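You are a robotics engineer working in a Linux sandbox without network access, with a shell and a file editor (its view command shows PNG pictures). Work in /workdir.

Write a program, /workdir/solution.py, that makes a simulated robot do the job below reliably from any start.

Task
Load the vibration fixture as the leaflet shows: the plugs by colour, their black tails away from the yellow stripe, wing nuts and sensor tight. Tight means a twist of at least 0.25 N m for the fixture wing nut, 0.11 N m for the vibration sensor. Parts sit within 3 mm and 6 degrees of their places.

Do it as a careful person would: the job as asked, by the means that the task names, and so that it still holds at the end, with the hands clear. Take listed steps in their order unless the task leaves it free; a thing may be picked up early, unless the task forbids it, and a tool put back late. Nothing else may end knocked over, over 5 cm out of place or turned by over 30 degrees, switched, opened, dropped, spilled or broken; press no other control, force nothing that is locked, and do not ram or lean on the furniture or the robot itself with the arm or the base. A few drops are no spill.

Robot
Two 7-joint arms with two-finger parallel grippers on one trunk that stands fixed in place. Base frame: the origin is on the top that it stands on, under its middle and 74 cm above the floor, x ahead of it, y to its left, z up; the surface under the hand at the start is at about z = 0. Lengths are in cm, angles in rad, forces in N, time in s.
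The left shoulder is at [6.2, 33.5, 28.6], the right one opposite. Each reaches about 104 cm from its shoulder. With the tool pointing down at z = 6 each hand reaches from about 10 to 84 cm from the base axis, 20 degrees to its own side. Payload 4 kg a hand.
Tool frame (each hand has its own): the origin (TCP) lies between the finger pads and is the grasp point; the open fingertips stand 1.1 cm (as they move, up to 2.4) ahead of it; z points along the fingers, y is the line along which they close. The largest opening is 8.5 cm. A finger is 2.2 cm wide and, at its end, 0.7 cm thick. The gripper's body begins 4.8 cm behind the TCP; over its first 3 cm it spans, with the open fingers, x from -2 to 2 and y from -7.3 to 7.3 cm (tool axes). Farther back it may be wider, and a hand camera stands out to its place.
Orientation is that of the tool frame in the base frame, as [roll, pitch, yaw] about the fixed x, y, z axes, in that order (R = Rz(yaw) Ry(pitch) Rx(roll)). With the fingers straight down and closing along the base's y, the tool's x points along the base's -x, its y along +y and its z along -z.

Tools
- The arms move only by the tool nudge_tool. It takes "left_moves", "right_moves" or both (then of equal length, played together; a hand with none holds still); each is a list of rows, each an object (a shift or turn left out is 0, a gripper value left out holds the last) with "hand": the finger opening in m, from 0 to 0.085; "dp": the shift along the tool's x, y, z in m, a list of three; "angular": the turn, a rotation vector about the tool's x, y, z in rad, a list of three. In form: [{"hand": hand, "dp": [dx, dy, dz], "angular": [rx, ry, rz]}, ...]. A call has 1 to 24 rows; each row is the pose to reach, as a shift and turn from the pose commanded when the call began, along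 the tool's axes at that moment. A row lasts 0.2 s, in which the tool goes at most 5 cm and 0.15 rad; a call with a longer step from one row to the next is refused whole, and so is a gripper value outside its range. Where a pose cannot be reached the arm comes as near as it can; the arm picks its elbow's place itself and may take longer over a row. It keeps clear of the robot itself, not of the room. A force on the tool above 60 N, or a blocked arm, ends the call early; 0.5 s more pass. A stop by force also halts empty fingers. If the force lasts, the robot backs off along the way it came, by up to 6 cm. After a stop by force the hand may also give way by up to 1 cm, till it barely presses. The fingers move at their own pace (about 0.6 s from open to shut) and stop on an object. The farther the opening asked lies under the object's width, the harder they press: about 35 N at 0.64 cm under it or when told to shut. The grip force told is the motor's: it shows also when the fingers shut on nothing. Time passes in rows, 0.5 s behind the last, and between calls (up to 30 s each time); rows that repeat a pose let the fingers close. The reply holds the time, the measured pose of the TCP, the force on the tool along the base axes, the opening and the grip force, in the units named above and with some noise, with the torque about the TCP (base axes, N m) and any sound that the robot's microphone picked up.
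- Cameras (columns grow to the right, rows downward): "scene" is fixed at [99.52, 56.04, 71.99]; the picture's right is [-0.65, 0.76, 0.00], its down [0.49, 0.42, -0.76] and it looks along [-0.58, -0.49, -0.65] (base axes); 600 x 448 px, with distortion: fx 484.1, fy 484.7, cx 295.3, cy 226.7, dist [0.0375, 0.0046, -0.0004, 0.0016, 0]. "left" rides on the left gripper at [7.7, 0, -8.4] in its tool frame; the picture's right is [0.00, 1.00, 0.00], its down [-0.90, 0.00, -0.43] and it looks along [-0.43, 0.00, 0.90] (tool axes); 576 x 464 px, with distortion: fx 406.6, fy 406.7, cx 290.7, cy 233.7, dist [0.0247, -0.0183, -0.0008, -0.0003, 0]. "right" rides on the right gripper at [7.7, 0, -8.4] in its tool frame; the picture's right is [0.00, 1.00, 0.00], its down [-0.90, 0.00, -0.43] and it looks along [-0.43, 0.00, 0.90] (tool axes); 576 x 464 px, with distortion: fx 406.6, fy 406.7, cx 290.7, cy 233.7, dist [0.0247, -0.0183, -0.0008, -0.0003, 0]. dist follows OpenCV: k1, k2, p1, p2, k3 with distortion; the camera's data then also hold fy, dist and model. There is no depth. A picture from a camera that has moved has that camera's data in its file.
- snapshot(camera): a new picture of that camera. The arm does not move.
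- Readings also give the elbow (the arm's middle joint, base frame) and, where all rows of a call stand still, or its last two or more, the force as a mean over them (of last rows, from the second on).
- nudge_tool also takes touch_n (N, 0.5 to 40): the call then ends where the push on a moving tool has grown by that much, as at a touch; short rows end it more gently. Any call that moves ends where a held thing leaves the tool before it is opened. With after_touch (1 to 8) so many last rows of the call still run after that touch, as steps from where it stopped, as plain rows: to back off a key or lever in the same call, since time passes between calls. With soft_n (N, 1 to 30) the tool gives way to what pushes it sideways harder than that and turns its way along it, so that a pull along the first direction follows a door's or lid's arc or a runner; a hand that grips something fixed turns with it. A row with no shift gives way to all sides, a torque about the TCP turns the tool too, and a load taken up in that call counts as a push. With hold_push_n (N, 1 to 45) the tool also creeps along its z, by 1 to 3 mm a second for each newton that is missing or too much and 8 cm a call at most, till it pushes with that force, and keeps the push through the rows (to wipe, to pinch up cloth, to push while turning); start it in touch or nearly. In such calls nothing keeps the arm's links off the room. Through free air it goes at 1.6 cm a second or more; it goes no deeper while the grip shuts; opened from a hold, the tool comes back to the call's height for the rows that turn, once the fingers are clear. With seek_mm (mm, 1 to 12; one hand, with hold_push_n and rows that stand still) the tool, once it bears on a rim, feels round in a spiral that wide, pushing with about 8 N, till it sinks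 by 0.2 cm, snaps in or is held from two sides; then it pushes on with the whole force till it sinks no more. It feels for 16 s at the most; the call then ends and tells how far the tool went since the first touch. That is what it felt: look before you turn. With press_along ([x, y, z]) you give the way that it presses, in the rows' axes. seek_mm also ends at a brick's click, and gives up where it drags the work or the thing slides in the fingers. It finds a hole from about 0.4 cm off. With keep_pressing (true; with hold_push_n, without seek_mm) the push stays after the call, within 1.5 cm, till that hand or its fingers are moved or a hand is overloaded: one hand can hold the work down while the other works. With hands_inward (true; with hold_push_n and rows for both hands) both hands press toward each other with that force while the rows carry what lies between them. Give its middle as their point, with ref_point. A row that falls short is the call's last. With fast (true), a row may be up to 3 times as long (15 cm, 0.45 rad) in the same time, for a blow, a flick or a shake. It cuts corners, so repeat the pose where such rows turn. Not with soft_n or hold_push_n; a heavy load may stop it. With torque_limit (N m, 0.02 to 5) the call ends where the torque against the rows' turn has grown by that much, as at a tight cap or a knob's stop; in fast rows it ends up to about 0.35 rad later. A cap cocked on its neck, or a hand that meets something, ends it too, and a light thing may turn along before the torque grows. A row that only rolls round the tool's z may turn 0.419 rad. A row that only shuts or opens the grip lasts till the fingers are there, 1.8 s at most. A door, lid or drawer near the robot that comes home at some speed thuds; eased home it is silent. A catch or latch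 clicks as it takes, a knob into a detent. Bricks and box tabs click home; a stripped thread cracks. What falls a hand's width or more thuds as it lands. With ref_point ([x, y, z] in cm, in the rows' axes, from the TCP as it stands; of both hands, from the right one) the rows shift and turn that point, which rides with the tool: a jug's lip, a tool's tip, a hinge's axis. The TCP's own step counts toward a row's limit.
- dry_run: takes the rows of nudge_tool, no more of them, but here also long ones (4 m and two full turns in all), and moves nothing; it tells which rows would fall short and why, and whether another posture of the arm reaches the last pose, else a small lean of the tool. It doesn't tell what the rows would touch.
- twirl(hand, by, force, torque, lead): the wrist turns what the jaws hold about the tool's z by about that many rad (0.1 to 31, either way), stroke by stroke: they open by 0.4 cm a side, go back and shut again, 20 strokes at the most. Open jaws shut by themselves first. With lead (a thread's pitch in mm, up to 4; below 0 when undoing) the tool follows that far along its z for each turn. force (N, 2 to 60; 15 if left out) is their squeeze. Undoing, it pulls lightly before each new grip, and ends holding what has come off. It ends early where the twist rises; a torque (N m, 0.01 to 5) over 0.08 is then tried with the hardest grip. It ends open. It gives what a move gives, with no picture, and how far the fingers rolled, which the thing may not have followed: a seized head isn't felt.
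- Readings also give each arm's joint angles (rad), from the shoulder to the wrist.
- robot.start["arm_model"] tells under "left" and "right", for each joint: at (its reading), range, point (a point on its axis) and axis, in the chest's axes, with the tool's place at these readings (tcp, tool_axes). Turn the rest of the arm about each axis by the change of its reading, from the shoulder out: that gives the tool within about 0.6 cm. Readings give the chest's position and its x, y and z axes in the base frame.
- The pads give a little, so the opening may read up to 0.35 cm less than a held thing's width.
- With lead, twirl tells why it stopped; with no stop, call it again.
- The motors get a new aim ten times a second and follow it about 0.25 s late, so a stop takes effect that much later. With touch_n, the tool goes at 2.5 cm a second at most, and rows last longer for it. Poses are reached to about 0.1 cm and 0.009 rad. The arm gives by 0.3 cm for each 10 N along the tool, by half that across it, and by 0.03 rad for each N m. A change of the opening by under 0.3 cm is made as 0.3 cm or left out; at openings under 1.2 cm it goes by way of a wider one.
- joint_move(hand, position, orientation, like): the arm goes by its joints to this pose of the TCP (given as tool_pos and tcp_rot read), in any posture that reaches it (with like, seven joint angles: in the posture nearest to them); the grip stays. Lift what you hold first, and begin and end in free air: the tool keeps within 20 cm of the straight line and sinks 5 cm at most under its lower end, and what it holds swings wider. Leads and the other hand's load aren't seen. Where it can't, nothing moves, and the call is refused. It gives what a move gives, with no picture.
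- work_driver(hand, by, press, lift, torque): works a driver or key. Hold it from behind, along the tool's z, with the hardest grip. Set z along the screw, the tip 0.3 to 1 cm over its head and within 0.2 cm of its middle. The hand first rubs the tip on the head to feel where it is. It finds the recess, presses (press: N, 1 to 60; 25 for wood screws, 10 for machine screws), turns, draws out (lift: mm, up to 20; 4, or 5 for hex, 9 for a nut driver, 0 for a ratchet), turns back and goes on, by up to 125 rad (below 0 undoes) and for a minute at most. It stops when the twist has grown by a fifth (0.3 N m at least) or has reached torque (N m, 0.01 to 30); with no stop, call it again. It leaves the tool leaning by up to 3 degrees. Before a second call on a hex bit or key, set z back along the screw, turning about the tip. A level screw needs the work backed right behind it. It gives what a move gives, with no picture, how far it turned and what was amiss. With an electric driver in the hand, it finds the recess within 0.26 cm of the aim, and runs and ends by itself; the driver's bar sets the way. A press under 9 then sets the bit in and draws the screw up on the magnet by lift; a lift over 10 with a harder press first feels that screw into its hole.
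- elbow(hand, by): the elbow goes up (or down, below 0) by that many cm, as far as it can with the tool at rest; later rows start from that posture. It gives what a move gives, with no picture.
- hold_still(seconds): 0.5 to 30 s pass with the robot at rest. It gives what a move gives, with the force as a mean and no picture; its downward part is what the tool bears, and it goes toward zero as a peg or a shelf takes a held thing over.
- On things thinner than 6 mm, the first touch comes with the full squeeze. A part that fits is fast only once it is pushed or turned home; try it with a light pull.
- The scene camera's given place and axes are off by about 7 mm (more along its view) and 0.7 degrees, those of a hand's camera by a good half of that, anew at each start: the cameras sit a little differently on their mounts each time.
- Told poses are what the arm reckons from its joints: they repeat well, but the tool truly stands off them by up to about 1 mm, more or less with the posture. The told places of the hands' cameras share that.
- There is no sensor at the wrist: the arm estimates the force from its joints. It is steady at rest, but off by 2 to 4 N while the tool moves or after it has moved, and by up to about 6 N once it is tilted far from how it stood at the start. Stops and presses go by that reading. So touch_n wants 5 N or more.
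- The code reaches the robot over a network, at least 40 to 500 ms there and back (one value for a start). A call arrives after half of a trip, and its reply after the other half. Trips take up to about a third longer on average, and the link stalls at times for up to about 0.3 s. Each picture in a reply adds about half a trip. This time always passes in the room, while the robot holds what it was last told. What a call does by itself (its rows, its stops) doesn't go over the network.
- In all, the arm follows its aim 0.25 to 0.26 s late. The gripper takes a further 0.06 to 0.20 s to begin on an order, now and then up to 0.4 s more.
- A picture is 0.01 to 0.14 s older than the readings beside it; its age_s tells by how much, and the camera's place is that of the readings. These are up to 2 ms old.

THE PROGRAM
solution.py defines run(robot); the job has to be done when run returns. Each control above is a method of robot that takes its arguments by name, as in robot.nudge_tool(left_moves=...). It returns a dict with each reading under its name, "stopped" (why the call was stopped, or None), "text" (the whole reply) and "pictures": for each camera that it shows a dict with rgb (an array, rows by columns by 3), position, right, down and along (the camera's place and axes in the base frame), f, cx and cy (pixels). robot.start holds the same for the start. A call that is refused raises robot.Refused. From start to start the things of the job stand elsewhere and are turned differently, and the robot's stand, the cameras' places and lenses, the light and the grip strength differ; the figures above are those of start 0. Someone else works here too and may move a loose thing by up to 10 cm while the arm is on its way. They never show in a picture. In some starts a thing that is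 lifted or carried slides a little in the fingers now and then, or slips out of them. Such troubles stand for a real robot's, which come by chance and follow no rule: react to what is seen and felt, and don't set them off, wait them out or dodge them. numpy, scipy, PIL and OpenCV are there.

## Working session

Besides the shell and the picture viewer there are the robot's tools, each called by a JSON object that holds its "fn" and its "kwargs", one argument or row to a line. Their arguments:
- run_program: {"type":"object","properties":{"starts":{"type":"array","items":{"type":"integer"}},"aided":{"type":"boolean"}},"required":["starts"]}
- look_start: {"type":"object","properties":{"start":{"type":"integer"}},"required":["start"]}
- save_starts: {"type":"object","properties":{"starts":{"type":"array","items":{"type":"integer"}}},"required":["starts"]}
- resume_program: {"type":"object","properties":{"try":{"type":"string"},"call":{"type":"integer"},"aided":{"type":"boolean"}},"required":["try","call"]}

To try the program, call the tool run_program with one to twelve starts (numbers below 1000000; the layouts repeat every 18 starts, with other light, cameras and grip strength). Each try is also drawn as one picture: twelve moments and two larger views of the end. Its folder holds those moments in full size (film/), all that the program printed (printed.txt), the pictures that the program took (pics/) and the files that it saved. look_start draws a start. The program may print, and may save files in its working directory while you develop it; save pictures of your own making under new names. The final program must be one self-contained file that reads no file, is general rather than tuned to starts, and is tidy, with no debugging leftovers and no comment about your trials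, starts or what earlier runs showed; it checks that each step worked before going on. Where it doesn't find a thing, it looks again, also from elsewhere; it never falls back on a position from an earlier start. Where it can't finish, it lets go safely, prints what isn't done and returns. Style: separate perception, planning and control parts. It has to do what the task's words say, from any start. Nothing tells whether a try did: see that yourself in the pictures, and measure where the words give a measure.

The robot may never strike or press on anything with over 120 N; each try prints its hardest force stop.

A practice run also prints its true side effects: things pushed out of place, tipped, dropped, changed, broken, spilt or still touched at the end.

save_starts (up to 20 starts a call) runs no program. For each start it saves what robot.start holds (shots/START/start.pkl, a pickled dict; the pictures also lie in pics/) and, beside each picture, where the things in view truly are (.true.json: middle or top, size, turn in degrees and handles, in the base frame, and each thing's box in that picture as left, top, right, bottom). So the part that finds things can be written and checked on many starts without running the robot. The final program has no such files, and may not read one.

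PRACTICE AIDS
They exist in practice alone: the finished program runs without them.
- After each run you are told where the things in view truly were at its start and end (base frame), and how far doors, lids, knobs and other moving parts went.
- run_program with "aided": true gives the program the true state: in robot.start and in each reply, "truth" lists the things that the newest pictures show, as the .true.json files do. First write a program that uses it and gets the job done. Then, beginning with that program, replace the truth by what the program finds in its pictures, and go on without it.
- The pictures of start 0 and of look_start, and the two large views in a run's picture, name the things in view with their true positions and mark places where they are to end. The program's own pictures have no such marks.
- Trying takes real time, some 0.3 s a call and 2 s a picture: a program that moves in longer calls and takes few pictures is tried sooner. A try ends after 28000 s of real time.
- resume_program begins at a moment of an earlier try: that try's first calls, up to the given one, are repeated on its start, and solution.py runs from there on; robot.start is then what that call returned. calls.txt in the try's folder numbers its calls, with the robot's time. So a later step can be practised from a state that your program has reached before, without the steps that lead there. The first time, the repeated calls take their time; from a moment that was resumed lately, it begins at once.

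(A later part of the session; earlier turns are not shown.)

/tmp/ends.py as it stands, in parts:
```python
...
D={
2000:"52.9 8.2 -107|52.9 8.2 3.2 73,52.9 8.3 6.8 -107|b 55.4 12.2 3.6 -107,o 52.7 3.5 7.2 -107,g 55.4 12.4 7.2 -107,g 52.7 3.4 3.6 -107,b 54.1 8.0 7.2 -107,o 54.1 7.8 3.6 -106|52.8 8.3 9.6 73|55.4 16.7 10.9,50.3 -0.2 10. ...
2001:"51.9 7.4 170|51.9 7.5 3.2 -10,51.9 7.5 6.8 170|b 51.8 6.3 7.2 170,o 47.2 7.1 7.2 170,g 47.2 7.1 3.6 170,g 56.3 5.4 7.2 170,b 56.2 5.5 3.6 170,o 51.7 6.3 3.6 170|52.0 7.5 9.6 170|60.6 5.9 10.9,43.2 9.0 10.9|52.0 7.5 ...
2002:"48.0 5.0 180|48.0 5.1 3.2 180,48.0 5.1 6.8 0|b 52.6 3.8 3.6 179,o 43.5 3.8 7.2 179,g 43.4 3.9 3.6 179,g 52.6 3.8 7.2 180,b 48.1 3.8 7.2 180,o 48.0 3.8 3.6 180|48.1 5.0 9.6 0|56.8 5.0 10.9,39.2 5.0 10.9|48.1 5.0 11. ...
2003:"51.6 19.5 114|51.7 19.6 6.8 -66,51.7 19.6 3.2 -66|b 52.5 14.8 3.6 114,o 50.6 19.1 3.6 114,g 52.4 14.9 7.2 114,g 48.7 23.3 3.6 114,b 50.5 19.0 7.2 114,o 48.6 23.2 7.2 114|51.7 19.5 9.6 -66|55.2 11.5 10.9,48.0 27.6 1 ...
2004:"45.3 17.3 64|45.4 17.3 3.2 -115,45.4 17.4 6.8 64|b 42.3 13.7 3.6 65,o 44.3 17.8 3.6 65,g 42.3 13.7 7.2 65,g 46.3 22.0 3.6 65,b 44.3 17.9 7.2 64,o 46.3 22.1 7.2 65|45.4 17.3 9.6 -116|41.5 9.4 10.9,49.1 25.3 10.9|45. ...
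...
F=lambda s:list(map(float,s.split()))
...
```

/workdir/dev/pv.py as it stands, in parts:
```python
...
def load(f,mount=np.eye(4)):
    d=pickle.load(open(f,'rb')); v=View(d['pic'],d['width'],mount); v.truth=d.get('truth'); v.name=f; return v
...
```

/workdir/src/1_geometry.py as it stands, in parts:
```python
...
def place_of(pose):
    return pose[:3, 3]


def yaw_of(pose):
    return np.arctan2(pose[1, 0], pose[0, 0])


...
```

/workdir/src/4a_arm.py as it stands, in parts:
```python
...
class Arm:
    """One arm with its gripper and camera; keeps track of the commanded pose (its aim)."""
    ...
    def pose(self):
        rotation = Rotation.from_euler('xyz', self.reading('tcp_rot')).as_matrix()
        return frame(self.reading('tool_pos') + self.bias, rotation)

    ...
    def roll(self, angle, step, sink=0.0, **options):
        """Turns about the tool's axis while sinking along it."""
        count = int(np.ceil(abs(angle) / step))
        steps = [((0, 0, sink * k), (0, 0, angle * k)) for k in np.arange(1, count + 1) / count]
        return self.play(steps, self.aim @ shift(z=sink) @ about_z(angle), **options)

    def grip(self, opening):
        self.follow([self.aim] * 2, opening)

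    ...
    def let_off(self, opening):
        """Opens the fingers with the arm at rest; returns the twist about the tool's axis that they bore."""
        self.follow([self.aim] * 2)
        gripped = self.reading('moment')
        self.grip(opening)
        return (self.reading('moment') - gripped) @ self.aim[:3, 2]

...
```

```bash
cd /workdir && cat src/4a_arm.py; tail -32 runs/043_start2013/calls.txt | cut -c1-260; cat runs/043_start2013/printed.txt | tail -30
```

```text
# ======================================================================================
# Control
# ======================================================================================

class Trouble(Exception):
    """A step did not work."""


class Slipped(Exception):
    """What the hand held has left it."""


class Arm:
    """One arm with its gripper and camera; keeps track of the commanded pose (its aim)."""

    def __init__(self, robot, side):
        self.robot, self.side = robot, side
        self.reach = Reach(robot.start, side)
        self.reply, self.bias = robot.start, np.zeros(3)
        self.aim = self.pose
        self.mount = np.eye(4)
        self.load, self.holds = None, None

    def reading(self, name):
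        return np.array(self.reply[f'{self.side}_{name}'], float)

    @property
    def pose(self):
        rotation = Rotation.from_euler('xyz', self.reading('tcp_rot')).as_matrix()
        return frame(self.reading('tool_pos') + self.bias, rotation)

    @property
    def width(self):
        return float(self.reading('width'))

    @property
    def swivel(self):
        """How far the shoulder's joints are from the posture that the plans count on."""
        posture = self.reach.posture(self.aim)
        return 0.0 if posture is None else abs(self.reading('joint angles') - posture[0])[:3].max()

    def accept(self, reply, goal, trust=0.0):
        """Takes note of a move's reply; returns why the move ended short of its goal, or None.

        Rows count from the commanded pose, which isn't told: so the aim moves some way (trust) toward the reading.
        """
        self.reply, stopped = reply, reply['stopped']
        distance, angle = apart(goal, self.pose)
        if not stopped and (distance > 0.5 or angle > 0.06):
            stopped = 'fell short'
        miss = np.r_[place_of(self.pose) - place_of(goal), rotation_vector(self.pose @ inverse(goal))]
        self.aim = self.pose if stopped else nudged(goal, trust * miss * (1, 1, 1, 0.6, 0.6, 0.6))
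        if self.load is not None:
            self.load.pose = self.aim @ self.holds
            if 'left the tool' in (stopped or '') or self.width < 0.3:
                raise Slipped(f'the {self.load.shape.name} slipped out of the fingers')
        return stopped

    def play(self, steps, goal, opening=None, trust=0.0, **options):
        """One call of rows, each a shift and a rotation vector from the present aim."""
        rows = [{'dp': (np.array(way) / 100).tolist(), 'angular': list(map(float, spin))} for way, spin in steps]
        if opening is not None:
            rows[0]['hand'] = float(np.clip(opening, 0, 8.5)) / 100
        return self.accept(self.robot.nudge_tool(**{f'{self.side}_moves': rows}, **options), goal, trust)

    def follow(self, poses, opening=None, **options):
        """Moves through the poses; returns why it stopped early, or None."""
        for part in np.array_split(poses, np.ceil(len(poses) / 24)):
            steps = [(place_of(step), rotation_vector(step)) for step in inverse(self.aim) @ part]
            if stopped := self.play(steps, part[-1], opening, **options):
                return stopped
        return None

    def move(self, goal, opening=None, stride=ROW_SHIFT):
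        return self.follow(straight(self.aim, goal, stride=stride), opening)

    def feel(self, goal, force=6.0):
        """Moves slowly toward the goal till it touches something; returns how much of the way is left."""
        start = self.aim
        poses = straight(start, goal, stride=0.5)
        stopped = self.follow(poses, touch_n=force)
        way = place_of(goal) - place_of(start)
        left = (place_of(goal) - place_of(self.aim)) @ unit(way)
        if stopped and "row's line" in stopped:
            self.aim = frame(-left * unit(way)) @ goal
        return left

    def roll(self, angle, step, sink=0.0, **options):
        """Turns about the tool's axis while sinking along it."""
        count = int(np.ceil(abs(angle) / step))
        steps = [((0, 0, sink * k), (0, 0, angle * k)) for k in np.arange(1, count + 1) / count]
        return self.play(steps, self.aim @ shift(z=sink) @ about_z(angle), **options)

    def grip(self, opening):
        self.follow([self.aim] * 2, opening)

    def release(self, opening):
        self.load = None
        self.grip(opening)

    def let_off(self, opening):
        """Opens the fingers with the arm at rest; returns the twist about the tool's axis that they bore."""
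        self.follow([self.aim] * 2)
        gripped = self.reading('moment')
        self.grip(opening)
        return (self.reading('moment') - gripped) @ self.aim[:3, 2]

    def swing_to(self, goal):
        """Goes by the joints to a pose in free air, ending with the elbow up; returns why it did not, or None."""
        try:
            return self.accept(self.robot.joint_move(
                hand=self.side, position=place_of(goal).tolist(), like=self.reach.posture(goal)[0].tolist(),
                orientation=Rotation.from_matrix(goal[:3, :3]).as_euler('xyz').tolist()), goal)
        except self.robot.Refused as refusal:
            return str(refusal)

    def raise_elbow(self):
        posture = self.reach.posture(self.aim)
        if posture is not None and posture[1][2] - self.reading('elbow')[2] > 3:
            self.accept(self.robot.elbow(hand=self.side, by=float(posture[1][2] - self.reading('elbow')[2])), self.aim)

    def look(self):
        """A picture with the arm at rest; the arm's position readings are kept in step with its camera's."""
        self.follow([self.aim])
        view = View(self.robot.snapshot(camera=self.side)['pictures'][self.side], self.width, self.mount)
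        drift = 0.4 * (place_of(view.tool) - place_of(self.pose))
        self.bias, self.aim = self.bias + drift, frame(drift) @ self.aim
        return view


639 1202.1 s nudge_tool
640 1203.1 s nudge_tool
641 1204.2 s nudge_tool
642 1205.8 s nudge_tool
643 1207.3 s nudge_tool
644 1208.3 s nudge_tool
645 1209.4 s nudge_tool
646 1210.7 s nudge_tool
647 1214.3 s nudge_tool
648 1215.3 s nudge_tool
649 1216.7 s nudge_tool
650 1218.1 s nudge_tool
651 1219.2 s nudge_tool
652 1220.5 s nudge_tool
653 1221.9 s nudge_tool
654 1222.9 s nudge_tool
655 1224.0 s nudge_tool
656 1225.5 s nudge_tool
657 1227.0 s nudge_tool
658 1228.0 s nudge_tool
659 1229.1 s nudge_tool
660 1230.6 s nudge_tool
661 1231.8 s nudge_tool
662 1233.0 s nudge_tool
663 1234.0 s nudge_tool
664 1234.2 s snapshot
665 1238.9 s nudge_tool
666 1239.9 s nudge_tool
667 1240.8 s nudge_tool
668 1248.5 s joint_move
669 1249.4 s nudge_tool
670 1254.5 s joint_move
```

```bash
cd /workdir && cat src/5_job.py; grep -n "THREADS" -A4 src/3b_plan.py | head -30; grep -n "def leaflet_steps" -A32 src/3b_plan.py
```

```text
# ======================================================================================
# The job
# ======================================================================================

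# As the leaflet shows them: with the yellow stripe in front, from left to right.
PLUG_ROWS = (('blue', 'orange', 'grey'), ('grey', 'blue', 'orange'))
MOST_ROUNDS, MOST_DEAD_ENDS = 160, 6


@dataclass(eq=False)
class Task:
    """One part to mount: its seat is given in the frame of the part that carries it, in all equivalent turns."""
    name: str
    shape: Shape
    carrier: object  # the task whose part carries this one; None for the base
    seat: np.ndarray
    turns: int
    part: Thing = None


def leaflet_steps():
    """The leaflet's steps in their order, each a list of tasks that may be done in any order."""
    steps = []
    for layer, (level, colours) in enumerate(zip(('lower', 'upper'), PLUG_ROWS)):
        saddle = Task(f'{level} saddle', SADDLE, None, shift(z=PLATE + layer * SLEEVE), 2)
        steps += [[saddle], [
            Task(f'{level} {colour} plug', PLUGS[colour], saddle,
                 shift(slot * POCKET_PITCH, 0, SADDLE_FLOOR + PLUG_WIDTH / 2) @ about_z(PI / 2), 1)
            for slot, colour in enumerate(colours, -1)]]
    bar = Task('clamp bar', BAR, None, shift(z=PLATE + 2 * SLEEVE), 2)
    nuts = [Task(f'{side} wing nut', NUT, None, shift(x, 0, bar.seat[2, 3] + BAR_THICKNESS), 12)
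            for side, x in (('left', -STUD_X), ('right', STUD_X))]
    return steps + [[bar], nuts, [Task('vibration sensor', SENSOR, bar, shift(z=BAR_THICKNESS), 12)]]


class Job(Worker):
    """Works through the leaflet, checking each part before going on to the next."""

    def __init__(self, robot):
        super().__init__(robot)
        self.steps = leaflet_steps()
        self.current = self.inspected = None
        self.reviewed, self.dead_ends = False, 0

    def undone(self):
        return [task for step in self.steps for task in step if task.part is None]

    def seats(self, task):
        carrier = task.carrier.part if task.carrier else self.scene.base
        return [carrier.pose @ task.seat @ about_z(2 * PI * k / task.turns) for k in range(task.turns)]

    def landings(self, task):
        """The poses that a part would take if it fell right onto its seat or stud."""
        if task.shape in THREADS:
            return [raised(seat, THREADS[task.shape].entry) for seat in self.seats(task)[:task.turns // 2]]
        return self.seats(task)[:1]

    def loose(self, task):
        return [thing for thing in self.scene.all(task.shape) if not thing.mounted]

    def do_all(self):
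        self.clear_away()
        self.get_bearings()
        for _ in range(MOST_ROUNDS):
            tasks = self.open_tasks()
            if not tasks:
                return
            for shape in {task.shape for task in tasks} & set(self.scene.missing()):
                raise Trouble(f'a {shape.name} is nowhere to be seen')
            try:
                if move := self.next_transfer(tasks):
                    self.work_on(*move)
                else:
                    self.get_unstuck(tasks[self.dead_ends % len(tasks)])
            except self.robot.Refused as refusal:
                print(f'Trying again: {refusal}.')
        raise Trouble('too many attempts were needed')

    def open_tasks(self):
        """The undone tasks of the first step that has any."""
        for step in self.steps:
            for task in step:
                self.count_if_seated(task)
            tasks = [task for task in step if task.part is None]
            if tasks:
                return tasks
        return []

    def work_on(self, task, transfer):
        """Takes a close look at the part, so that the transfer can be planned anew; after that, carries it out."""
        arm, thing = transfer.arm, transfer.thing
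        inspected, self.inspected, self.current = self.inspected == (arm, thing), None, thing
        try:
            if inspected:
                self.reviewed = False
                self.carry_out(task, transfer)
            elif thing.shape in BEAMS and thing.on_mat and not self.reviewed:
                self.reviewed = True
                self.review_plugs(arm)
            else:
                self.travel(arm, self.planner.outlook(transfer), transfer.grip.opening)
                self.inspected = (arm, thing) if self.inspect(arm, thing) else None
        except (Trouble, self.robot.Refused) as trouble:
            print(f'Trying again: {trouble}.')
            thing.failures.append((arm, transfer.grip.name))

    def review_plugs(self, arm):
        """Looks at the top row of plugs before it is covered; a plug that has left its pocket is to do again."""
        row = [step for step in self.steps if all(task.part for task in step)][-1:]
        doubted = [task for step in row for task in step]
        for turned in (0.0, 1.6):
            for view in self.view_of(arm, self.scene.base.middle, 30, turned) if doubted else ():
                self.scene.track_fixture(view)
                doubted = [task for task in doubted if not self.seen_seated(view, task)]
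        parts = [task.part for task in doubted]
        for task, part in zip(doubted, parts):
            task.part, part.mounted = None, False
        for task, part in zip(doubted, parts):
            self.search(arm, part, self.landings(task))

    def seen_seated(self, view, task):
        return self.scene.track_part(view, task.part) and self.seat_number(task, task.part) is not None

    def seat_number(self, task, thing):
        """Which of the task's equivalent seats a thing lies on, if any."""
        misses = [apart(seat, thing.pose) for seat in self.seats(task)]
        return next((number for number, (way, angle) in enumerate(misses) if way < 0.22 and angle < 0.07), None)

    def count_if_seated(self, task):
        """Counts a task as done once a loose part has been seen to lie on its seat."""
        for thing in self.loose(task) if task.shape not in THREADS else ():
            number = self.seat_number(task, thing)
            if number is not None and task.part is None:
                thing.pose = levelled(thing.pose @ about_z(PI * number), self.seats(task)[0][2, 3])
                thing.mounted, task.part = True, thing

    def on_stud(self, task, thing):
        """Whether a thing is a nut or sensor that was seen to sit upright on the task's stud."""
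        x, y, z = place_of(inverse(self.seats(task)[0]) @ thing.pose)
        return (thing.shape in THREADS and np.hypot(x, y) < 0.3 and -0.5 < z < THREADS[thing.shape].stud - 0.2
                and thing.pose[2, 2] > 0.97)

    def next_transfer(self, tasks):
        """The next task and move, or None: first for a part on its stud, then the one last handled, then any."""
        ways = []
        for task in tasks:
            for thing in filter(lambda thing: self.on_stud(task, thing), self.loose(task)):
                thing.pose = levelled(frame(place_of(self.seats(task)[0]), thing.pose[:3, :3]), thing.pose[2, 3])
                ways.append((task, [thing], [thing.pose]))
        ways += [(task, [self.current], self.seats(task)) for task in tasks if self.current in self.loose(task)]
        ways += [(task, self.loose(task), self.seats(task)) for task in tasks]
        for task, things, seats in ways:
            transfers = list(filter(None, (self.planner.plan(thing, seats) for thing in things)))
            if transfers:
                return task, min(transfers, key=lambda transfer: transfer.cost)
        return None

    def get_unstuck(self, task):
        """For a part that no grip can take: pushes it out of its nook if that is possible, and looks at it anew."""
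        self.dead_ends += 1
        if self.dead_ends > MOST_DEAD_ENDS:
            raise Trouble(f'no way was found to take a {task.shape.name} to its seat')
        thing = min(self.loose(task), key=lambda thing: np.linalg.norm(thing.middle - self.scene.base.middle))
        if shove := self.planner.shove(thing):
            thing.failures.append((shove.arm, shove.name))
            with suppress(Trouble):
                self.push_out(shove)
        self.search(self.active or self.arms[0], thing, self.landings(task))

    def carry_out(self, task, transfer):
        """Does one transfer; a part that won't go on is put back, and one that gets away is looked for."""
        arm, thing, in_place = transfer.arm, transfer.thing, transfer.in_place
        origin = Thing(thing.shape, thing.pose, thing.rest)
        try:
            if not self.pick(transfer):
                thing.failures.append((arm, transfer.grip.name))
            elif transfer.outcome:
                self.put_down(transfer)
                thing.failures.clear()
                if not transfer.grip.rough:
                    return
            elif self.mount(task, transfer, in_place):
                return
        except Slipped as slip:
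            print(f'Looking for it: {slip}.')
            arm.release(transfer.grip.opening + 0.6)
        except (Trouble, self.robot.Refused):
            if arm.load is not None and not self.put_back(transfer, origin):
                self.search(arm, thing, self.landings(task))
            raise
        self.search(arm, thing, self.landings(task))

    def put_back(self, transfer, origin):
        """Returns the held part to the mat where it lay, else lets it go; tells whether it got back."""
        with suppress(Trouble, Slipped, self.robot.Refused):
            if origin.on_mat:
                self.put_down(Transfer(transfer.thing, transfer.arm, transfer.grip, origin.pose, 0.0, origin))
                return True
        self.let_go(transfer.arm)
        return False

    def mount(self, task, transfer, in_place):
        """Mounts the held part and lets go; tells whether it is tight, or is seen where it was left."""
        arm, thing = transfer.arm, transfer.thing
        seat = self.seats(task)[0] if in_place else self.bring_on(task, transfer)
        tight = thing.shape in THREADS and self.screw_down(arm, seat, transfer.stroke)
        arm.release(transfer.grip.opening)
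        arm.move(raised(arm.aim, 7))
        view, thing.pose = arm.look(), seat
        self.scene.track_fixture(view)
        if task.carrier:
            self.scene.track_part(view, task.carrier.part)
        thing.pose = min(self.seats(task), key=lambda pose: apart(pose, seat)[1])
        if tight:
            self.scene.track_turn(view, thing)
            thing.mounted, task.part = True, thing
        elif thing.shape not in THREADS and self.scene.track_part(view, thing):
            self.count_if_seated(task)
        return thing.mounted

    def bring_on(self, task, transfer):
        """Puts the held part on its seat or stud, trying beside the measured place if need be; returns the seat."""
        arm, shape = transfer.arm, transfer.thing.shape
        number = np.argmin([apart(seat, transfer.goal)[1] for seat in self.seats(task)])
        skill = self.start_on if shape in THREADS else self.slide_on if shape in BEAMS else self.lay_in
        for offset in trial_offsets(shape):
            view = self.sight(transfer, lambda: self.seats(task)[number])
            if task.carrier:
                self.scene.track_part(view, task.carrier.part)
            seat = self.seats(task)[number]
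            if skill(arm, seat @ offset):
                return seat
            arm.move(raised(seat, transfer.lead) @ inverse(arm.holds), stride=1.0)
        raise Trouble(f'the {task.name} did not go onto its seat')


def run(robot):
    job = Job(robot)
    try:
        job.do_all()
    except (Trouble, Slipped, robot.Refused) as trouble:
        print(f'Stopped: {trouble}. Not done: {", ".join(task.name for task in job.undone())}.')
    with suppress(Trouble, robot.Refused):
        job.wind_up()
18:THREADS = {NUT: Thread(1.7, 0.8, 0.125, (PI, 5 * PI / 6, PI / 2), 4.6, 0.5, 0.4),
19-           SENSOR: Thread(0.7, 0.3, 0.08, (PI, 2 * PI / 3, PI / 3), 3.3, 0.25, 0.25)}
20-
21-
22-def trial_offsets(shape):
--
24:    if shape in THREADS:
25-        beside = [about_z(angle) @ shift(0.13) @ about_z(-angle) for angle in np.arange(6) * PI / 3]
26-    elif shape in BEAMS:
27-        beside = [shift(0.12), shift(-0.12), shift(y=0.12), shift(y=-0.12), about_z(0.013), about_z(-0.013)]
28-    else:
--
329:        thread = THREADS.get(shape)
330-        space = spaces(arm, thread.opening if thread else grip.opening)
331-        return [(self.mount_effort(space, grip, seat, stroke), seat, stroke)
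332-                for seat in seats for stroke in (thread.strokes if thread else [0])]
333-
```

```bash
cd /workdir && ls runs/043_start2013/pics | tail -4 && cat > /tmp/exp_tail.py <<'EOF'


def run(robot):
    arms = [Arm(robot, 'left'), Arm(robot, 'right')]
    arm = min(arms, key=lambda a: a.pose[2, 3])
    print('arm', arm.side, place_of(arm.pose).round(2), np.degrees(yaw_of(arm.pose)).round(1), arm.width)

    def truth():
        r = robot.snapshot(camera='scene')
        t = [t for t in r.get('truth', []) if 'sensor' in str(t)]
        if not t:
            r = robot.snapshot(camera=arm.side)
            t = [t for t in r.get('truth', []) if 'sensor' in str(t)]
        return t
    print(truth())
    for k in range(3):
        arm.grip(0)
        w = arm.width
        arm.roll(0.04, 0.04)
        print('forward', k, 'width', w, 'twist', round(arm.let_off(3.3), 3), 'hand yaw', np.degrees(yaw_of(arm.pose)).round(1))
    print(truth())
    for k in range(16):
        arm.grip(0)
        w = arm.width
        arm.roll(-0.05, 0.05)
        print('back', k, 'width', w, 'twist', round(arm.let_off(3.3), 3), 'hand yaw', np.degrees(yaw_of(arm.pose)).round(1), truth())
EOF
python - <<'EOF'
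import json,glob
f=sorted(glob.glob('/workdir/shots/*/pics/000_scene.true.json'))[:1]
print(f)
d=json.load(open(f[0]))
print([t for t in (d if isinstance(d,list) else d.get('things',d)) if 'sensor' in str(t)])
EOF
```

```text
633_left.json
633_left.png
719_left.json
719_left.png
['/workdir/shots/0/pics/000_scene.true.json']
[{'name': 'vibration sensor', 'centre': [33.2, -4.1, 0.9], 'size': [1.9, 2.2, 3.2], 'yaw': -84.0, 'tilt': 92, 'foot_top_z': [-0.1, 1.9], 'box': [283, 199, 297, 211]}]
```

```bash
cd /workdir && sed -i "s/        return t\$/        return [(x['centre'], x['yaw']) for x in t]/" /tmp/exp_tail.py && cat final_v2.py /tmp/exp_tail.py > solution.py && python -c "import ast;ast.parse(open('solution.py').read())" && tail -30 solution.py
```

```text
    except (Trouble, Slipped, robot.Refused) as trouble:
        print(f'Stopped: {trouble}. Not done: {", ".join(task.name for task in job.undone())}.')
    with suppress(Trouble, robot.Refused):
        job.wind_up()


def run(robot):
    arms = [Arm(robot, 'left'), Arm(robot, 'right')]
    arm = min(arms, key=lambda a: a.pose[2, 3])
    print('arm', arm.side, place_of(arm.pose).round(2), np.degrees(yaw_of(arm.pose)).round(1), arm.width)

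    def truth():
        r = robot.snapshot(camera='scene')
        t = [t for t in r.get('truth', []) if 'sensor' in str(t)]
        if not t:
            r = robot.snapshot(camera=arm.side)
            t = [t for t in r.get('truth', []) if 'sensor' in str(t)]
        return [(x['centre'], x['yaw']) for x in t]
    print(truth())
    for k in range(3):
        arm.grip(0)
        w = arm.width
        arm.roll(0.04, 0.04)
        print('forward', k, 'width', w, 'twist', round(arm.let_off(3.3), 3), 'hand yaw', np.degrees(yaw_of(arm.pose)).round(1))
    print(truth())
    for k in range(16):
        arm.grip(0)
        w = arm.width
        arm.roll(-0.05, 0.05)
        print('back', k, 'width', w, 'twist', round(arm.let_off(3.3), 3), 'hand yaw', np.degrees(yaw_of(arm.pose)).round(1), truth())
```

{"fn": "resume_program", "kwargs": {
  "try": "043_start2013",
  "call": 661,
  "aided": true
}}

```text
start 2013: the program ran to its end; ended at 1336 s after 94 calls; force stops 0; side effects: none; picture: runs/044_start2013/film.png
truly, at the start (base frame, cm): fixture base middle [20.9, 3.6, 5.7], turned -27.0 degrees; plug saddle middle [19.5, 23.0, 1.8], turned 0.0 degrees; blue field plug middle [17.3, -19.4, 1.4], turned 150.0 degrees; orange field plug middle [27.6, -19.0, 1.4], turned -89.0 degrees; plug saddle middle [26.5, 35.6, 1.8], turned 171.0 degrees; grey field plug middle [38.0, -24.5, 1.4], turned -106.0 degrees; blue field plug middle [49.1, -26.8, 1.4], turned -61.0 degrees; orange field plug middle [41.2, -11.6, 1.4], turned -95.0 degrees; clamp bar middle [42.2, 29.1, 1.0], turned -102.0 degrees; fixture wing nut middle [46.3, 6.9, 0.9], turned 82.0 degrees; fixture wing nut middle [36.3, 14.7, 0.9], turned 71.0 degrees; vibration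 sensor middle [40.0, -5.8, 0.9], turned -24.0 degrees; leaflet middle [61.9, 3.0, 13.3], turned -90.0 degrees
truly, at the end (base frame, cm): fixture base middle [20.9, 3.5, 5.7], turned -28.0 degrees; plug saddle middle [20.8, 3.4, 3.2], turned -28.0 degrees; blue field plug middle [21.4, 4.5, 7.2], turned -28.0 degrees; orange field plug middle [25.5, 2.3, 7.2], turned -28.0 degrees; grey field plug middle [17.3, 6.6, 7.2], turned -28.0 degrees; plug saddle middle [20.8, 3.4, 6.8], turned -28.0 degrees; grey field plug middle [25.5, 2.3, 3.6], turned -28.0 degrees; blue field plug middle [17.2, 6.7, 3.6], turned -28.0 degrees; orange field plug middle [21.4, 4.5, 3.6], turned -28.0 degrees; clamp bar middle [20.8, 3.5, 9.6], turned 152.0 degrees; fixture wing nut middle [28.6, -0.7, 10.9], turned -98.0 degrees; fixture wing nut middle [13.1, 7.6, 10.9], turned -64.0 degrees; vibration sensor middle [20.8, 3.5, 11.5], turned 44.0 degrees; leaflet middle [61.9, 3.0, 13.3], turned -90.0 degrees
arm left [20.79  3.47 12.64] -24.0 3.29
[([20.8, 3.5, 11.4], 14.0)]
forward 0 width 2.03 twist 0.39 hand yaw -26.1
forward 1 width 2.03 twist 0.4 hand yaw -28.4
forward 2 width 2.07 twist 0.291 hand yaw -30.7
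[([20.8, 3.5, 11.4], 14.0)]
back 0 width 2.13 twist 0.06 hand yaw -28.1 [([20.8, 3.5, 11.4], 14.0)]
back 1 width 2.07 twist 0.061 hand yaw -25.1 [([20.8, 3.5, 11.4], 14.0)]
back 2 width 2.03 twist 0.059 hand yaw -22.2 [([20.8, 3.5, 11.4], 14.0)]
back 3 width 1.99 twist 0.22 hand yaw -19.4 [([20.8, 3.5, 11.4], 14.0)]
back 4 width 1.96 twist -0.039 hand yaw -16.7 [([20.8, 3.5, 11.4], 14.0)]
back 5 width 1.92 twist -0.19 hand yaw -13.6 [([20.8, 3.5, 11.4], 16.0)]
back 6 width 1.92 twist -0.18 hand yaw -10.8 [([20.8, 3.5, 11.4], 18.0)]
back 7 width 1.92 twist -0.2 hand yaw -7.8 [([20.8, 3.5, 11.4], 21.0)]
back 8 width 1.92 twist -0.17 hand yaw -5.2 [([20.8, 3.5, 11.4], 23.0)]
back 9 width 1.92 twist -0.149 hand yaw -2.1 [([20.8, 3.5, 11.4], 26.0)]
back 10 width 1.92 twist -0.09 hand yaw 0.9 [([20.8, 3.5, 11.5], 29.0)]
back 11 width 1.92 twist -0.14 hand yaw 3.7 [([20.8, 3.5, 11.5], 32.0)]
back 12 width 1.92 twist -0.02 hand yaw 6.2 [([20.8, 3.5, 11.5], 35.0)]
back 13 width 1.92 twist -0.04 hand yaw 9.3 [([20.8, 3.5, 11.5], 39.0)]
back 14 width 1.92 twist -0.01 hand yaw 12.2 [([20.8, 3.5, 11.5], 42.0)]
back 15 width 1.92 twist -0.01 hand yaw 14.7 [([20.8, 3.5, 11.5], 44.0)]
```

```bash
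cd /workdir && cp final_v2.py solution.py && cmp solution.py final_v2.py && echo restored; python /tmp/ends.py | tail -6; python - <<'EOF'
import json,glob
d=json.load(open('/workdir/shots/0/pics/000_scene.true.json'))
for t in (d if isinstance(d,list) else d.get('things',d)): print(t)
EOF
grep -n "PLUG" src/1_geometry.py | head -30
```

```text
restored
2017 worst 1.9 mm 0 deg; sensor off its 30-deg grid 1 
plugs [-0.007  1.183] [0.071 0.076] [-0.17  1.02] [0.16 1.41]
saddles [-0.002 -0.046] [0.068 0.062] [0.13 0.14]
1.2 [0.19 0.2  0.2  0.21 0.22]
1.25 [0.21 0.22 0.23 0.23 0.26]
1.3 [0.26 0.26 0.27 0.27 0.31]
{'name': 'fixture base', 'centre': [44.9, 12.6, 5.7], 'size': [21.0, 11.0, 11.5], 'yaw': 3.0, 'tilt': 0, 'foot_top_z': [0.0, 11.5], 'box': [259, 202, 363, 312]}
{'name': 'plug saddle', 'centre': [68.0, 8.5, 1.8], 'size': [20.0, 4.6, 3.6], 'yaw': -174.0, 'tilt': 0, 'foot_top_z': [0.0, 3.6], 'box': [166, 280, 259, 375]}
{'name': 'blue field plug', 'centre': [24.3, 7.6, 1.4], 'size': [2.8, 8.7, 2.8], 'yaw': -169.0, 'tilt': 0, 'foot_top_z': [0.0, 2.8], 'box': [334, 197, 371, 215]}
{'name': 'orange field plug', 'centre': [17.7, 7.7, 1.4], 'size': [2.8, 8.7, 2.8], 'yaw': 173.0, 'tilt': 0, 'foot_top_z': [0.0, 2.8], 'box': [353, 182, 385, 202]}
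{'name': 'grey field plug', 'centre': [5.1, 10.7, 1.4], 'size': [2.8, 8.7, 2.8], 'yaw': -65.0, 'tilt': 0, 'foot_top_z': [0.0, 2.8], 'box': [401, 160, 414, 184]}
{'name': 'plug saddle', 'centre': [65.0, 28.5, 1.8], 'size': [20.0, 4.6, 3.6], 'yaw': 10.0, 'tilt': 0, 'foot_top_z': [0.0, 3.6], 'box': [266, 324, 352, 439]}
{'name': 'grey field plug', 'centre': [20.1, -6.2, 1.4], 'size': [2.8, 8.7, 2.8], 'yaw': 179.0, 'tilt': 0, 'foot_top_z': [0.0, 2.8], 'box': [303, 166, 332, 184]}
{'name': 'blue field plug', 'centre': [9.8, -2.2, 1.4], 'size': [2.8, 8.7, 2.8], 'yaw': 7.0, 'tilt': 0, 'foot_top_z': [0.0, 2.8], 'box': [338, 153, 370, 169]}
{'name': 'orange field plug', 'centre': [27.6, -6.8, 1.4], 'size': [2.8, 8.7, 2.8], 'yaw': -169.0, 'tilt': 0, 'foot_top_z': [0.0, 2.8], 'box': [280, 180, 313, 196]}
{'name': 'clamp bar', 'centre': [66.5, -9.2, 1.0], 'size': [20.0, 3.2, 1.9], 'yaw': -9.0, 'tilt': 0, 'foot_top_z': [0.0, 1.9], 'box': [110, 246, 207, 307]}
{'name': 'fixture wing nut', 'centre': [41.5, 2.2, 0.9], 'size': [3.9, 1.7, 2.0], 'yaw': 146.0, 'tilt': 90, 'foot_top_z': [0.0, 1.7], 'box': [278, 228, 295, 239]}
{'name': 'fixture wing nut', 'centre': [48.3, -6.2, 0.9], 'size': [3.9, 1.7, 2.0], 'yaw': -21.0, 'tilt': 90, 'foot_top_z': [0.0, 1.7], 'box': [227, 228, 244, 240]}
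{'name': 'vibration sensor', 'centre': [33.2, -4.1, 0.9], 'size': [1.9, 2.2, 3.2], 'yaw': -84.0, 'tilt': 92, 'foot_top_z': [-0.1, 1.9], 'box': [283, 199, 297, 211]}
{'name': 'leaflet', 'centre': [50.8, -26.5, 13.3], 'size': [42.0, 19.3, 26.5], 'yaw': 180.0, 'tilt': 0, 'foot_top_z': [0.0, 26.5], 'box': [29, 61, 260, 273]}
{'name': 'patch chart', 'centre': [37.0, -50.1, 13.3], 'size': [42.0, 19.3, 26.5], 'yaw': 0.0, 'tilt': 0, 'foot_top_z': [0.0, 26.5], 'box': [62, 33, 208, 121]}
258:PLUG_WIDTH, PLUG_TAIL = 2.79, 1.79
302:    full = PLUG_WIDTH / np.cos(PI / 8)
305:    solids += [column(1.79, (-3.0, -1.79), 'metal'), column(PLUG_TAIL, (1.79, 3.6), 'dark'),
350:PLUGS = {colour: plug_shape(colour) for colour in ('blue', 'orange', 'grey')}
```

View /workdir/start0/pics/000_scene.png

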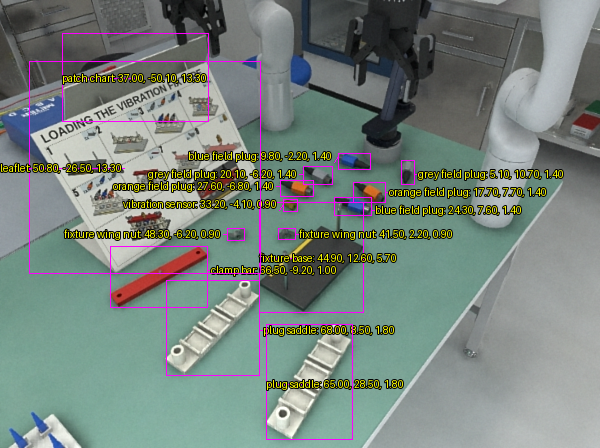

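```bash
cd /workdir && sed -n 250,352p src/1_geometry.py; ls shots | head -30; ls dev
```

```text
        normals, offsets, firsts = self.planes
        return (np.maximum.reduceat(points @ normals.T - offsets, firsts, axis=1) < -depth).any(1)


PLATE = 1.4
STUD_X, STUD_TOP = 8.8, 11.5
SADDLE_WIDTH, SADDLE_FLOOR, SLEEVE, POCKET_PITCH = 4.57, 0.8, 3.6, 4.6
BAR_WIDTH, BAR_THICKNESS, BAR_STUD_TOP = 3.15, 1.22, 1.9
PLUG_WIDTH, PLUG_TAIL = 2.79, 1.79
NUT_SPAN, NUT_BODY = 3.9, 1.69
SENSOR_FLATS, SENSOR_BODY = 1.9, 1.745


def base_shape():
    """Origin in the middle of the underside, x along the row of studs, the yellow stripe toward -y."""
    solids = [block((-10.46, 10.46), (-5.47, 5.47), (0, PLATE - 0.07), 'plate', sharp_from=0.7),
              block((-8.025, 8.025), (-5.205, -4.37), (PLATE, PLATE + 0.02), 'yellow', mark=True)]
    for x in (-STUD_X, STUD_X):
        solids += [column(0.7, (PLATE, 10.1), 'metal', x, sharp_from=np.inf),
                   column(0.8, (10.1, STUD_TOP - 0.12), 'metal', x),
                   column((0.8, 0.68), (STUD_TOP - 0.12, STUD_TOP), 'metal', x)]
    boxes = Boxes.of([(-10.5, 10.5), (-5.5, 5.5), (0, PLATE - 0.3)],
                     *[[(x - 0.4, x + 0.4), (-0.4, 0.4), (PLATE, STUD_TOP)] for x in (-STUD_X, STUD_X)])
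    return Shape('base', solids, boxes)


def saddle_shape():
    half = SADDLE_WIDTH / 2
    solids = [block((-9.98, 9.98), (-half, half), (0, SADDLE_FLOOR), 'white')]
    for x, side in itertools.product((-POCKET_PITCH, 0, POCKET_PITCH), (-1, 1)):
        solids.append(block((x + side * 1.45, x + side * 1.93), (-half, half), (SADDLE_FLOOR, 1.83), 'white'))
        solids.append(block((x - 1.45, x + 1.45), (side * 1.9, side * half), (SADDLE_FLOOR, 1.13), 'white'))
    for x in (-STUD_X, STUD_X):
        solids.append(column(2.2, (SADDLE_FLOOR, SLEEVE - 0.05), 'white', x))
        solids.append(column(1.18, (SLEEVE - 0.05, SLEEVE - 0.04), 'hole', x, mark=True))
    boxes = Boxes.of([(-10, 10), (-half, half), (0, 1.8)],
                     *[[(x - 1.1, x + 1.1), (-1.1, 1.1), (1.8, SLEEVE)] for x in (-STUD_X, STUD_X)])
    return Shape('saddle', solids, boxes, period=PI)


def bar_shape():
    half = BAR_WIDTH / 2
    solids = [block((-9.97, 9.97), (-half, half), (0, BAR_THICKNESS), 'red'),
              column(0.47, (BAR_THICKNESS, BAR_STUD_TOP), 'metal'),
              column(0.6, (-0.005, 0), 'bare red', mark=True, sharp_from=np.inf)]
    solids += [column(0.95, (BAR_THICKNESS, BAR_THICKNESS + 0.01), 'hole', x, mark=True) for x in (-STUD_X, STUD_X)]
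    boxes = Boxes.of([(-10, 10), (-half, half), (0, BAR_THICKNESS)], [(-0.25, 0.25), (-0.25, 0.25), (0, BAR_STUD_TOP)])
    return Shape('clamp bar', solids, boxes, period=PI)


def plug_shape(colour):
    """Origin in the middle of the coloured body, x toward the tail."""
    full = PLUG_WIDTH / np.cos(PI / 8)
    body = [((full - 0.26, full), (-1.79, -1.66)), (full, (-1.66, 1.66)), ((full, full - 0.26), (1.66, 1.79))]
    solids = [column(diameters, ends, colour, sides=8, phase=PI / 8) for diameters, ends in body]
    solids += [column(1.79, (-3.0, -1.79), 'metal'), column(PLUG_TAIL, (1.79, 3.6), 'dark'),
               column((1.46, 0.875), (3.6, 5.59), 'dark')]
    boxes = Boxes.of(*[[ends, (-half, half), (-half, half)]
                       for ends, half in (((-1.8, 1.8), 1.4), ((-3.1, 3.6), 0.88), ((3.6, 5.6), 0.6))])
    return Shape(colour + ' plug', [solid.moved(about_y(PI / 2)) for solid in solids], boxes, spacing=0.2,
                 symmetries=[about_x(k * PI / 4) for k in range(8)])


def tipped(angle):
    """Turns an upright part so that its top tips toward x and its own x lies along y."""
    return about_y(angle) @ about_z(PI / 2)


def nut_shape():
    """Origin in the middle of the foot, z along the thread, wings along x."""
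    profile = [(0.8, 0.22), (1.23, 0.3), (1.95, 1.1), (1.95, 1.81), (1.57, 2.02), (1.04, 1.79), (0.76, 1.23)]
    wings = [Solid(*[[(side * r, y, z) for r, z in profile] for y in (-0.18, 0.18)], 'metal') for side in (-1, 1)]
    boxes = Boxes.of([(-0.85, 0.85), (-0.85, 0.85), (0, 1.2)], [(-1.95, 1.95), (-0.2, 0.2), (0.3, 2.0)])
    rests = {'level': tipped(PI / 2), 'rolled left': about_x(0.34) @ tipped(PI / 2),
             'rolled right': about_x(-0.34) @ tipped(PI / 2), 'nose down': tipped(2.25),
             'upright': np.eye(4), 'inverted': tipped(PI)}
    return Shape('wing nut', [column(NUT_BODY, (0, 1.2), 'metal')] + wings, boxes, rests, spacing=0.15,
                 symmetries=[np.eye(4), about_z(PI)])


def sensor_shape():
    """Origin in the middle of the foot, z along the thread, two flats facing y."""
    solids = [column(SENSOR_FLATS / np.cos(PI / 6), (0, 0.9), 'brass', sides=6),
              column(SENSOR_BODY, (0.9, 2.57), 'brass'), column(0.35, (2.57, 3.13), 'metal', sides=12)]
    boxes = Boxes.of([(-1.1, 1.1), (-0.95, 0.95), (0, 2.6)], [(-0.2, 0.2), (-0.2, 0.2), (2.6, 3.15)])
    return Shape('sensor', solids, boxes, {'level': tipped(1.615), 'upright': np.eye(4)}, spacing=0.15,
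                 symmetries=[about_z(k * PI / 3) for k in range(6)])


def leaflet_shape():
    """Origin in the middle of the front foot edge; the board leans back toward y."""
    lean = about_x(-0.52)
    board = block((-21, 21), (0, 0.3), (0, 30.5), 'white').moved(lean)
    boxes = Boxes.join([Boxes.of([(-21, 21), (0, 10), (0, 30.5)]).at(lean), Boxes.of([(-21, 21), (10, 20), (0, 17)])])
    return Shape('leaflet', [board], boxes, spacing=1.0)


BASE, SADDLE, BAR, NUT, SENSOR, LEAFLET = (
    base_shape(), saddle_shape(), bar_shape(), nut_shape(), sensor_shape(), leaflet_shape())
BEAMS = (SADDLE, BAR)
PLUGS = {colour: plug_shape(colour) for colour in ('blue', 'orange', 'grey')}


0
1
10
11
12
13
14
15
16
17
2
25
29
3
31
32
4
43
47
5
50
6
68
7
8
9
cal.py
cal1.py
colstat.py
dbg1.py
dim_base.py
dim_pad.py
dim_parts.py
dim_plug2.py
dims.py
ed.py
explib.py
fall.py
flip.py
flt.sh
gather.py
harness.py
held.py
held2.py
kin0.py
land.py
lg.sh
loc.py
mont.py
mounts.pkl
mounts2.pkl
mounts3.pkl
pads.py
pk.py
plan1.py
plan2.py
plan3.py
plan4.py
plan5.py
pv.py
rel.py
rolllib.py
rv.py
shv.py
stock.py
stuck.py
surv1.py
t1.py
t2.py
t3.py
t4.py
t5.py
t6.py
t7.py
t8.py
t9.py
topview.py
trunk.py
trunk2.py
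trunk3.py
zoom.py
```

```bash
cd /workdir && cat >> /tmp/ends.py <<'EOF'
Q=[]
for k,s in D.items():
    b,sad,pl,*_=s.split('|'); bx,by,a=F(b); c,n=np.cos(np.radians(a)),np.sin(np.radians(a))
    loc=lambda p:np.array([c*(p[0]-bx)+n*(p[1]-by),-n*(p[0]-bx)+c*(p[1]-by),p[2]])
    ss=sorted([loc(F(t)) for t in sad.split(',')],key=lambda p:p[2])
    for t in pl.split(','):
        p=loc(F(t[2:])); Q.append(p[1]-ss[int(p[2]>5)][1])
Q=np.array(Q); print('plug along, relative to its saddle',Q.mean().round(3),Q.std().round(3),np.percentile(Q,[0,5,50,95,100]).round(2))
EOF
python /tmp/ends.py | tail -1; ls runs/042_start2000/pics | head -30; ls runs/042_start2000/film; python - <<'EOF'
import json,glob
for s in range(18):
    d=json.load(open(f'/workdir/shots/{s}/pics/000_scene.true.json'))
    print(s,[(t['centre'],t['yaw'],t['box']) for t in (d if isinstance(d,list) else d.get('things',d)) if t['name']=='leaflet'])
EOF
```

```text
plug along, relative to its saddle 1.229 0.055 [1.09 1.15 1.22 1.34 1.37]
000_left.json
000_left.png
000_right.json
000_right.png
000_scene.json
000_scene.png
010_left.json
010_left.png
013_left.json
013_left.png
017_left.json
017_left.png
020_left.json
020_left.png
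024_left.json
024_left.png
031_right.json
031_right.png
035_right.json
035_right.png
038_right.json
038_right.png
042_right.json
042_right.png
048_left.json
048_left.png
051_left.json
051_left.png
055_left.json
055_left.png
00_0s.png
01_43s.png
02_108s.png
03_157s.png
04_225s.png
05_321s.png
06_404s.png
07_558s.png
08_767s.png
09_947s.png
10_1105s.png
11_1229s.png
0 [([50.8, -26.5, 13.3], 180.0, [29, 61, 260, 273])]
1 [([51.3, -25.8, 13.3], 176.0, [47, 54, 275, 268])]
2 [([49.9, -27.1, 13.3], 180.0, [37, 55, 254, 283])]
3 [([60.6, -26.9, 13.3], -179.0, [-4, 73, 229, 300])]
4 [([48.0, -26.9, 13.3], -180.0, [64, 85, 236, 277])]
5 [([46.8, -27.2, 13.3], -179.0, [107, 106, 267, 281])]
6 [([48.0, -26.9, 13.3], -180.0, [25, 90, 236, 298])]
7 [([48.9, -27.3, 13.3], 179.0, [-12, 19, 261, 300])]
8 [([48.0, -26.9, 13.3], -180.0, [50, 71, 245, 274])]
9 [([42.7, -26.7, 13.3], 178.0, [115, 42, 299, 240])]
10 [([46.8, -27.1, 13.3], 180.0, [67, 25, 282, 236])]
11 [([62.1, -25.5, 13.3], -89.0, [348, 162, 474, 296])]
12 [([41.6, -27.3, 13.3], 180.0, [96, 92, 286, 261])]
13 [([52.3, -27.4, 13.3], -179.0, [-1, 38, 209, 282])]
14 [([59.6, -14.7, 13.3], -90.0, [115, 58, 313, 268])]
15 [([61.9, 3.0, 13.3], -90.0, [187, -1, 418, 108])]
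16 [([42.0, -26.4, 13.3], 180.0, [-12, 83, 197, 341])]
17 [([48.1, -26.6, 13.3], -180.0, [13, 73, 236, 299])]
```

```bash
cd /workdir && cat runs/042_start2000/pics/010_left.json | head -c 700; echo; cat > /tmp/leaf.py <<'EOF'
import json,glob,numpy as np,cv2,sys
def face(start):
    d=json.load(open(f'/workdir/shots/{start%18}/pics/000_scene.true.json'))
    t=[t for t in (d if isinstance(d,list) else d.get('things',d)) if t['name']=='leaflet'][0]
    a=np.radians(t['yaw']); X=np.array([np.cos(a),np.sin(a),0]); Y=np.array([-np.sin(a),np.cos(a),0])
    foot=np.array(t['centre'])*(1,1,0)-Y*19.3/2
    up=Y*np.sin(0.52)+np.array([0,0,np.cos(0.52)])
    u,v=np.meshgrid(np.linspace(-21,21,630),np.linspace(30.5,0,458))
    return foot+u[...,None]*X+v[...,None]*up, np.cross(X,up)
out=[]
for s in range(2000,2018):
    P,n=face(s); best=None
    for j in glob.glob(f'/workdir/runs/04[23]_start{s}/pics/*.json'):
        c=json.load(open(j)); 
        if 'position' not in c: continue
        R=np.array([c['right'],c['down'],c['along']]); q=(P[::20,::20]-c['position'])@R.T
        if q[...,2].min()<1 or (np.array(c['position'])-P[200,300])@n<=0: continue
        im=None
        W,H=2*c['cx'],2*c['cy']
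        x=q[...,0]/q[...,2]*c['f']+c['cx']; y=q[...,1]/q[...,2]*c['f']+c['cy']
        ins=((x>0)&(x<W)&(y>0)&(y<H))[4:]
        area=cv2.contourArea(np.float32([[x[0,0],y[0,0]],[x[0,-1],y[0,-1]],[x[-1,-1],y[-1,-1]],[x[-1,0],y[-1,0]]]))
        sc=ins.mean()**6*area
        if best is None or sc>best[0]: best=(sc,j,c)
    _,j,c=best; R=np.array([c['right'],c['down'],c['along']]); q=(P-c['position'])@R.T
    x=q[...,0]/q[...,2]*c['f']+c['cx']; y=q[...,1]/q[...,2]*c['f']+c['cy']
    im=cv2.remap(cv2.imread(j.replace('.json','.png')),np.float32(x),np.float32(y),cv2.INTER_CUBIC)
    im=cv2.resize(im,(420,305),interpolation=cv2.INTER_AREA)
    cv2.putText(im,str(s),(5,18),0,0.6,(0,0,255),2); out.append(im)
for k in range(2):
    o=out[9*k:9*k+9]; cv2.imwrite(f'/tmp/leaf{k}.png',np.vstack([np.hstack(o[3*i:3*i+3]) for i in range(3)]))
EOF
python /tmp/leaf.py
```

```text
{"position": [71.91, 15.97, 49.98], "right": [-0.2533, -0.9674, -0.001], "down": [-0.9674, 0.2533, -0.0032], "along": [0.0033, 0.0002, -1.0], "f": 406.6, "cx": 290.7, "cy": 233.7, "fy": 406.7, "dist": [0.0247, -0.0183, -0.0008, -0.0003, 0], "model": "radial", "age_s": 0.074}
```

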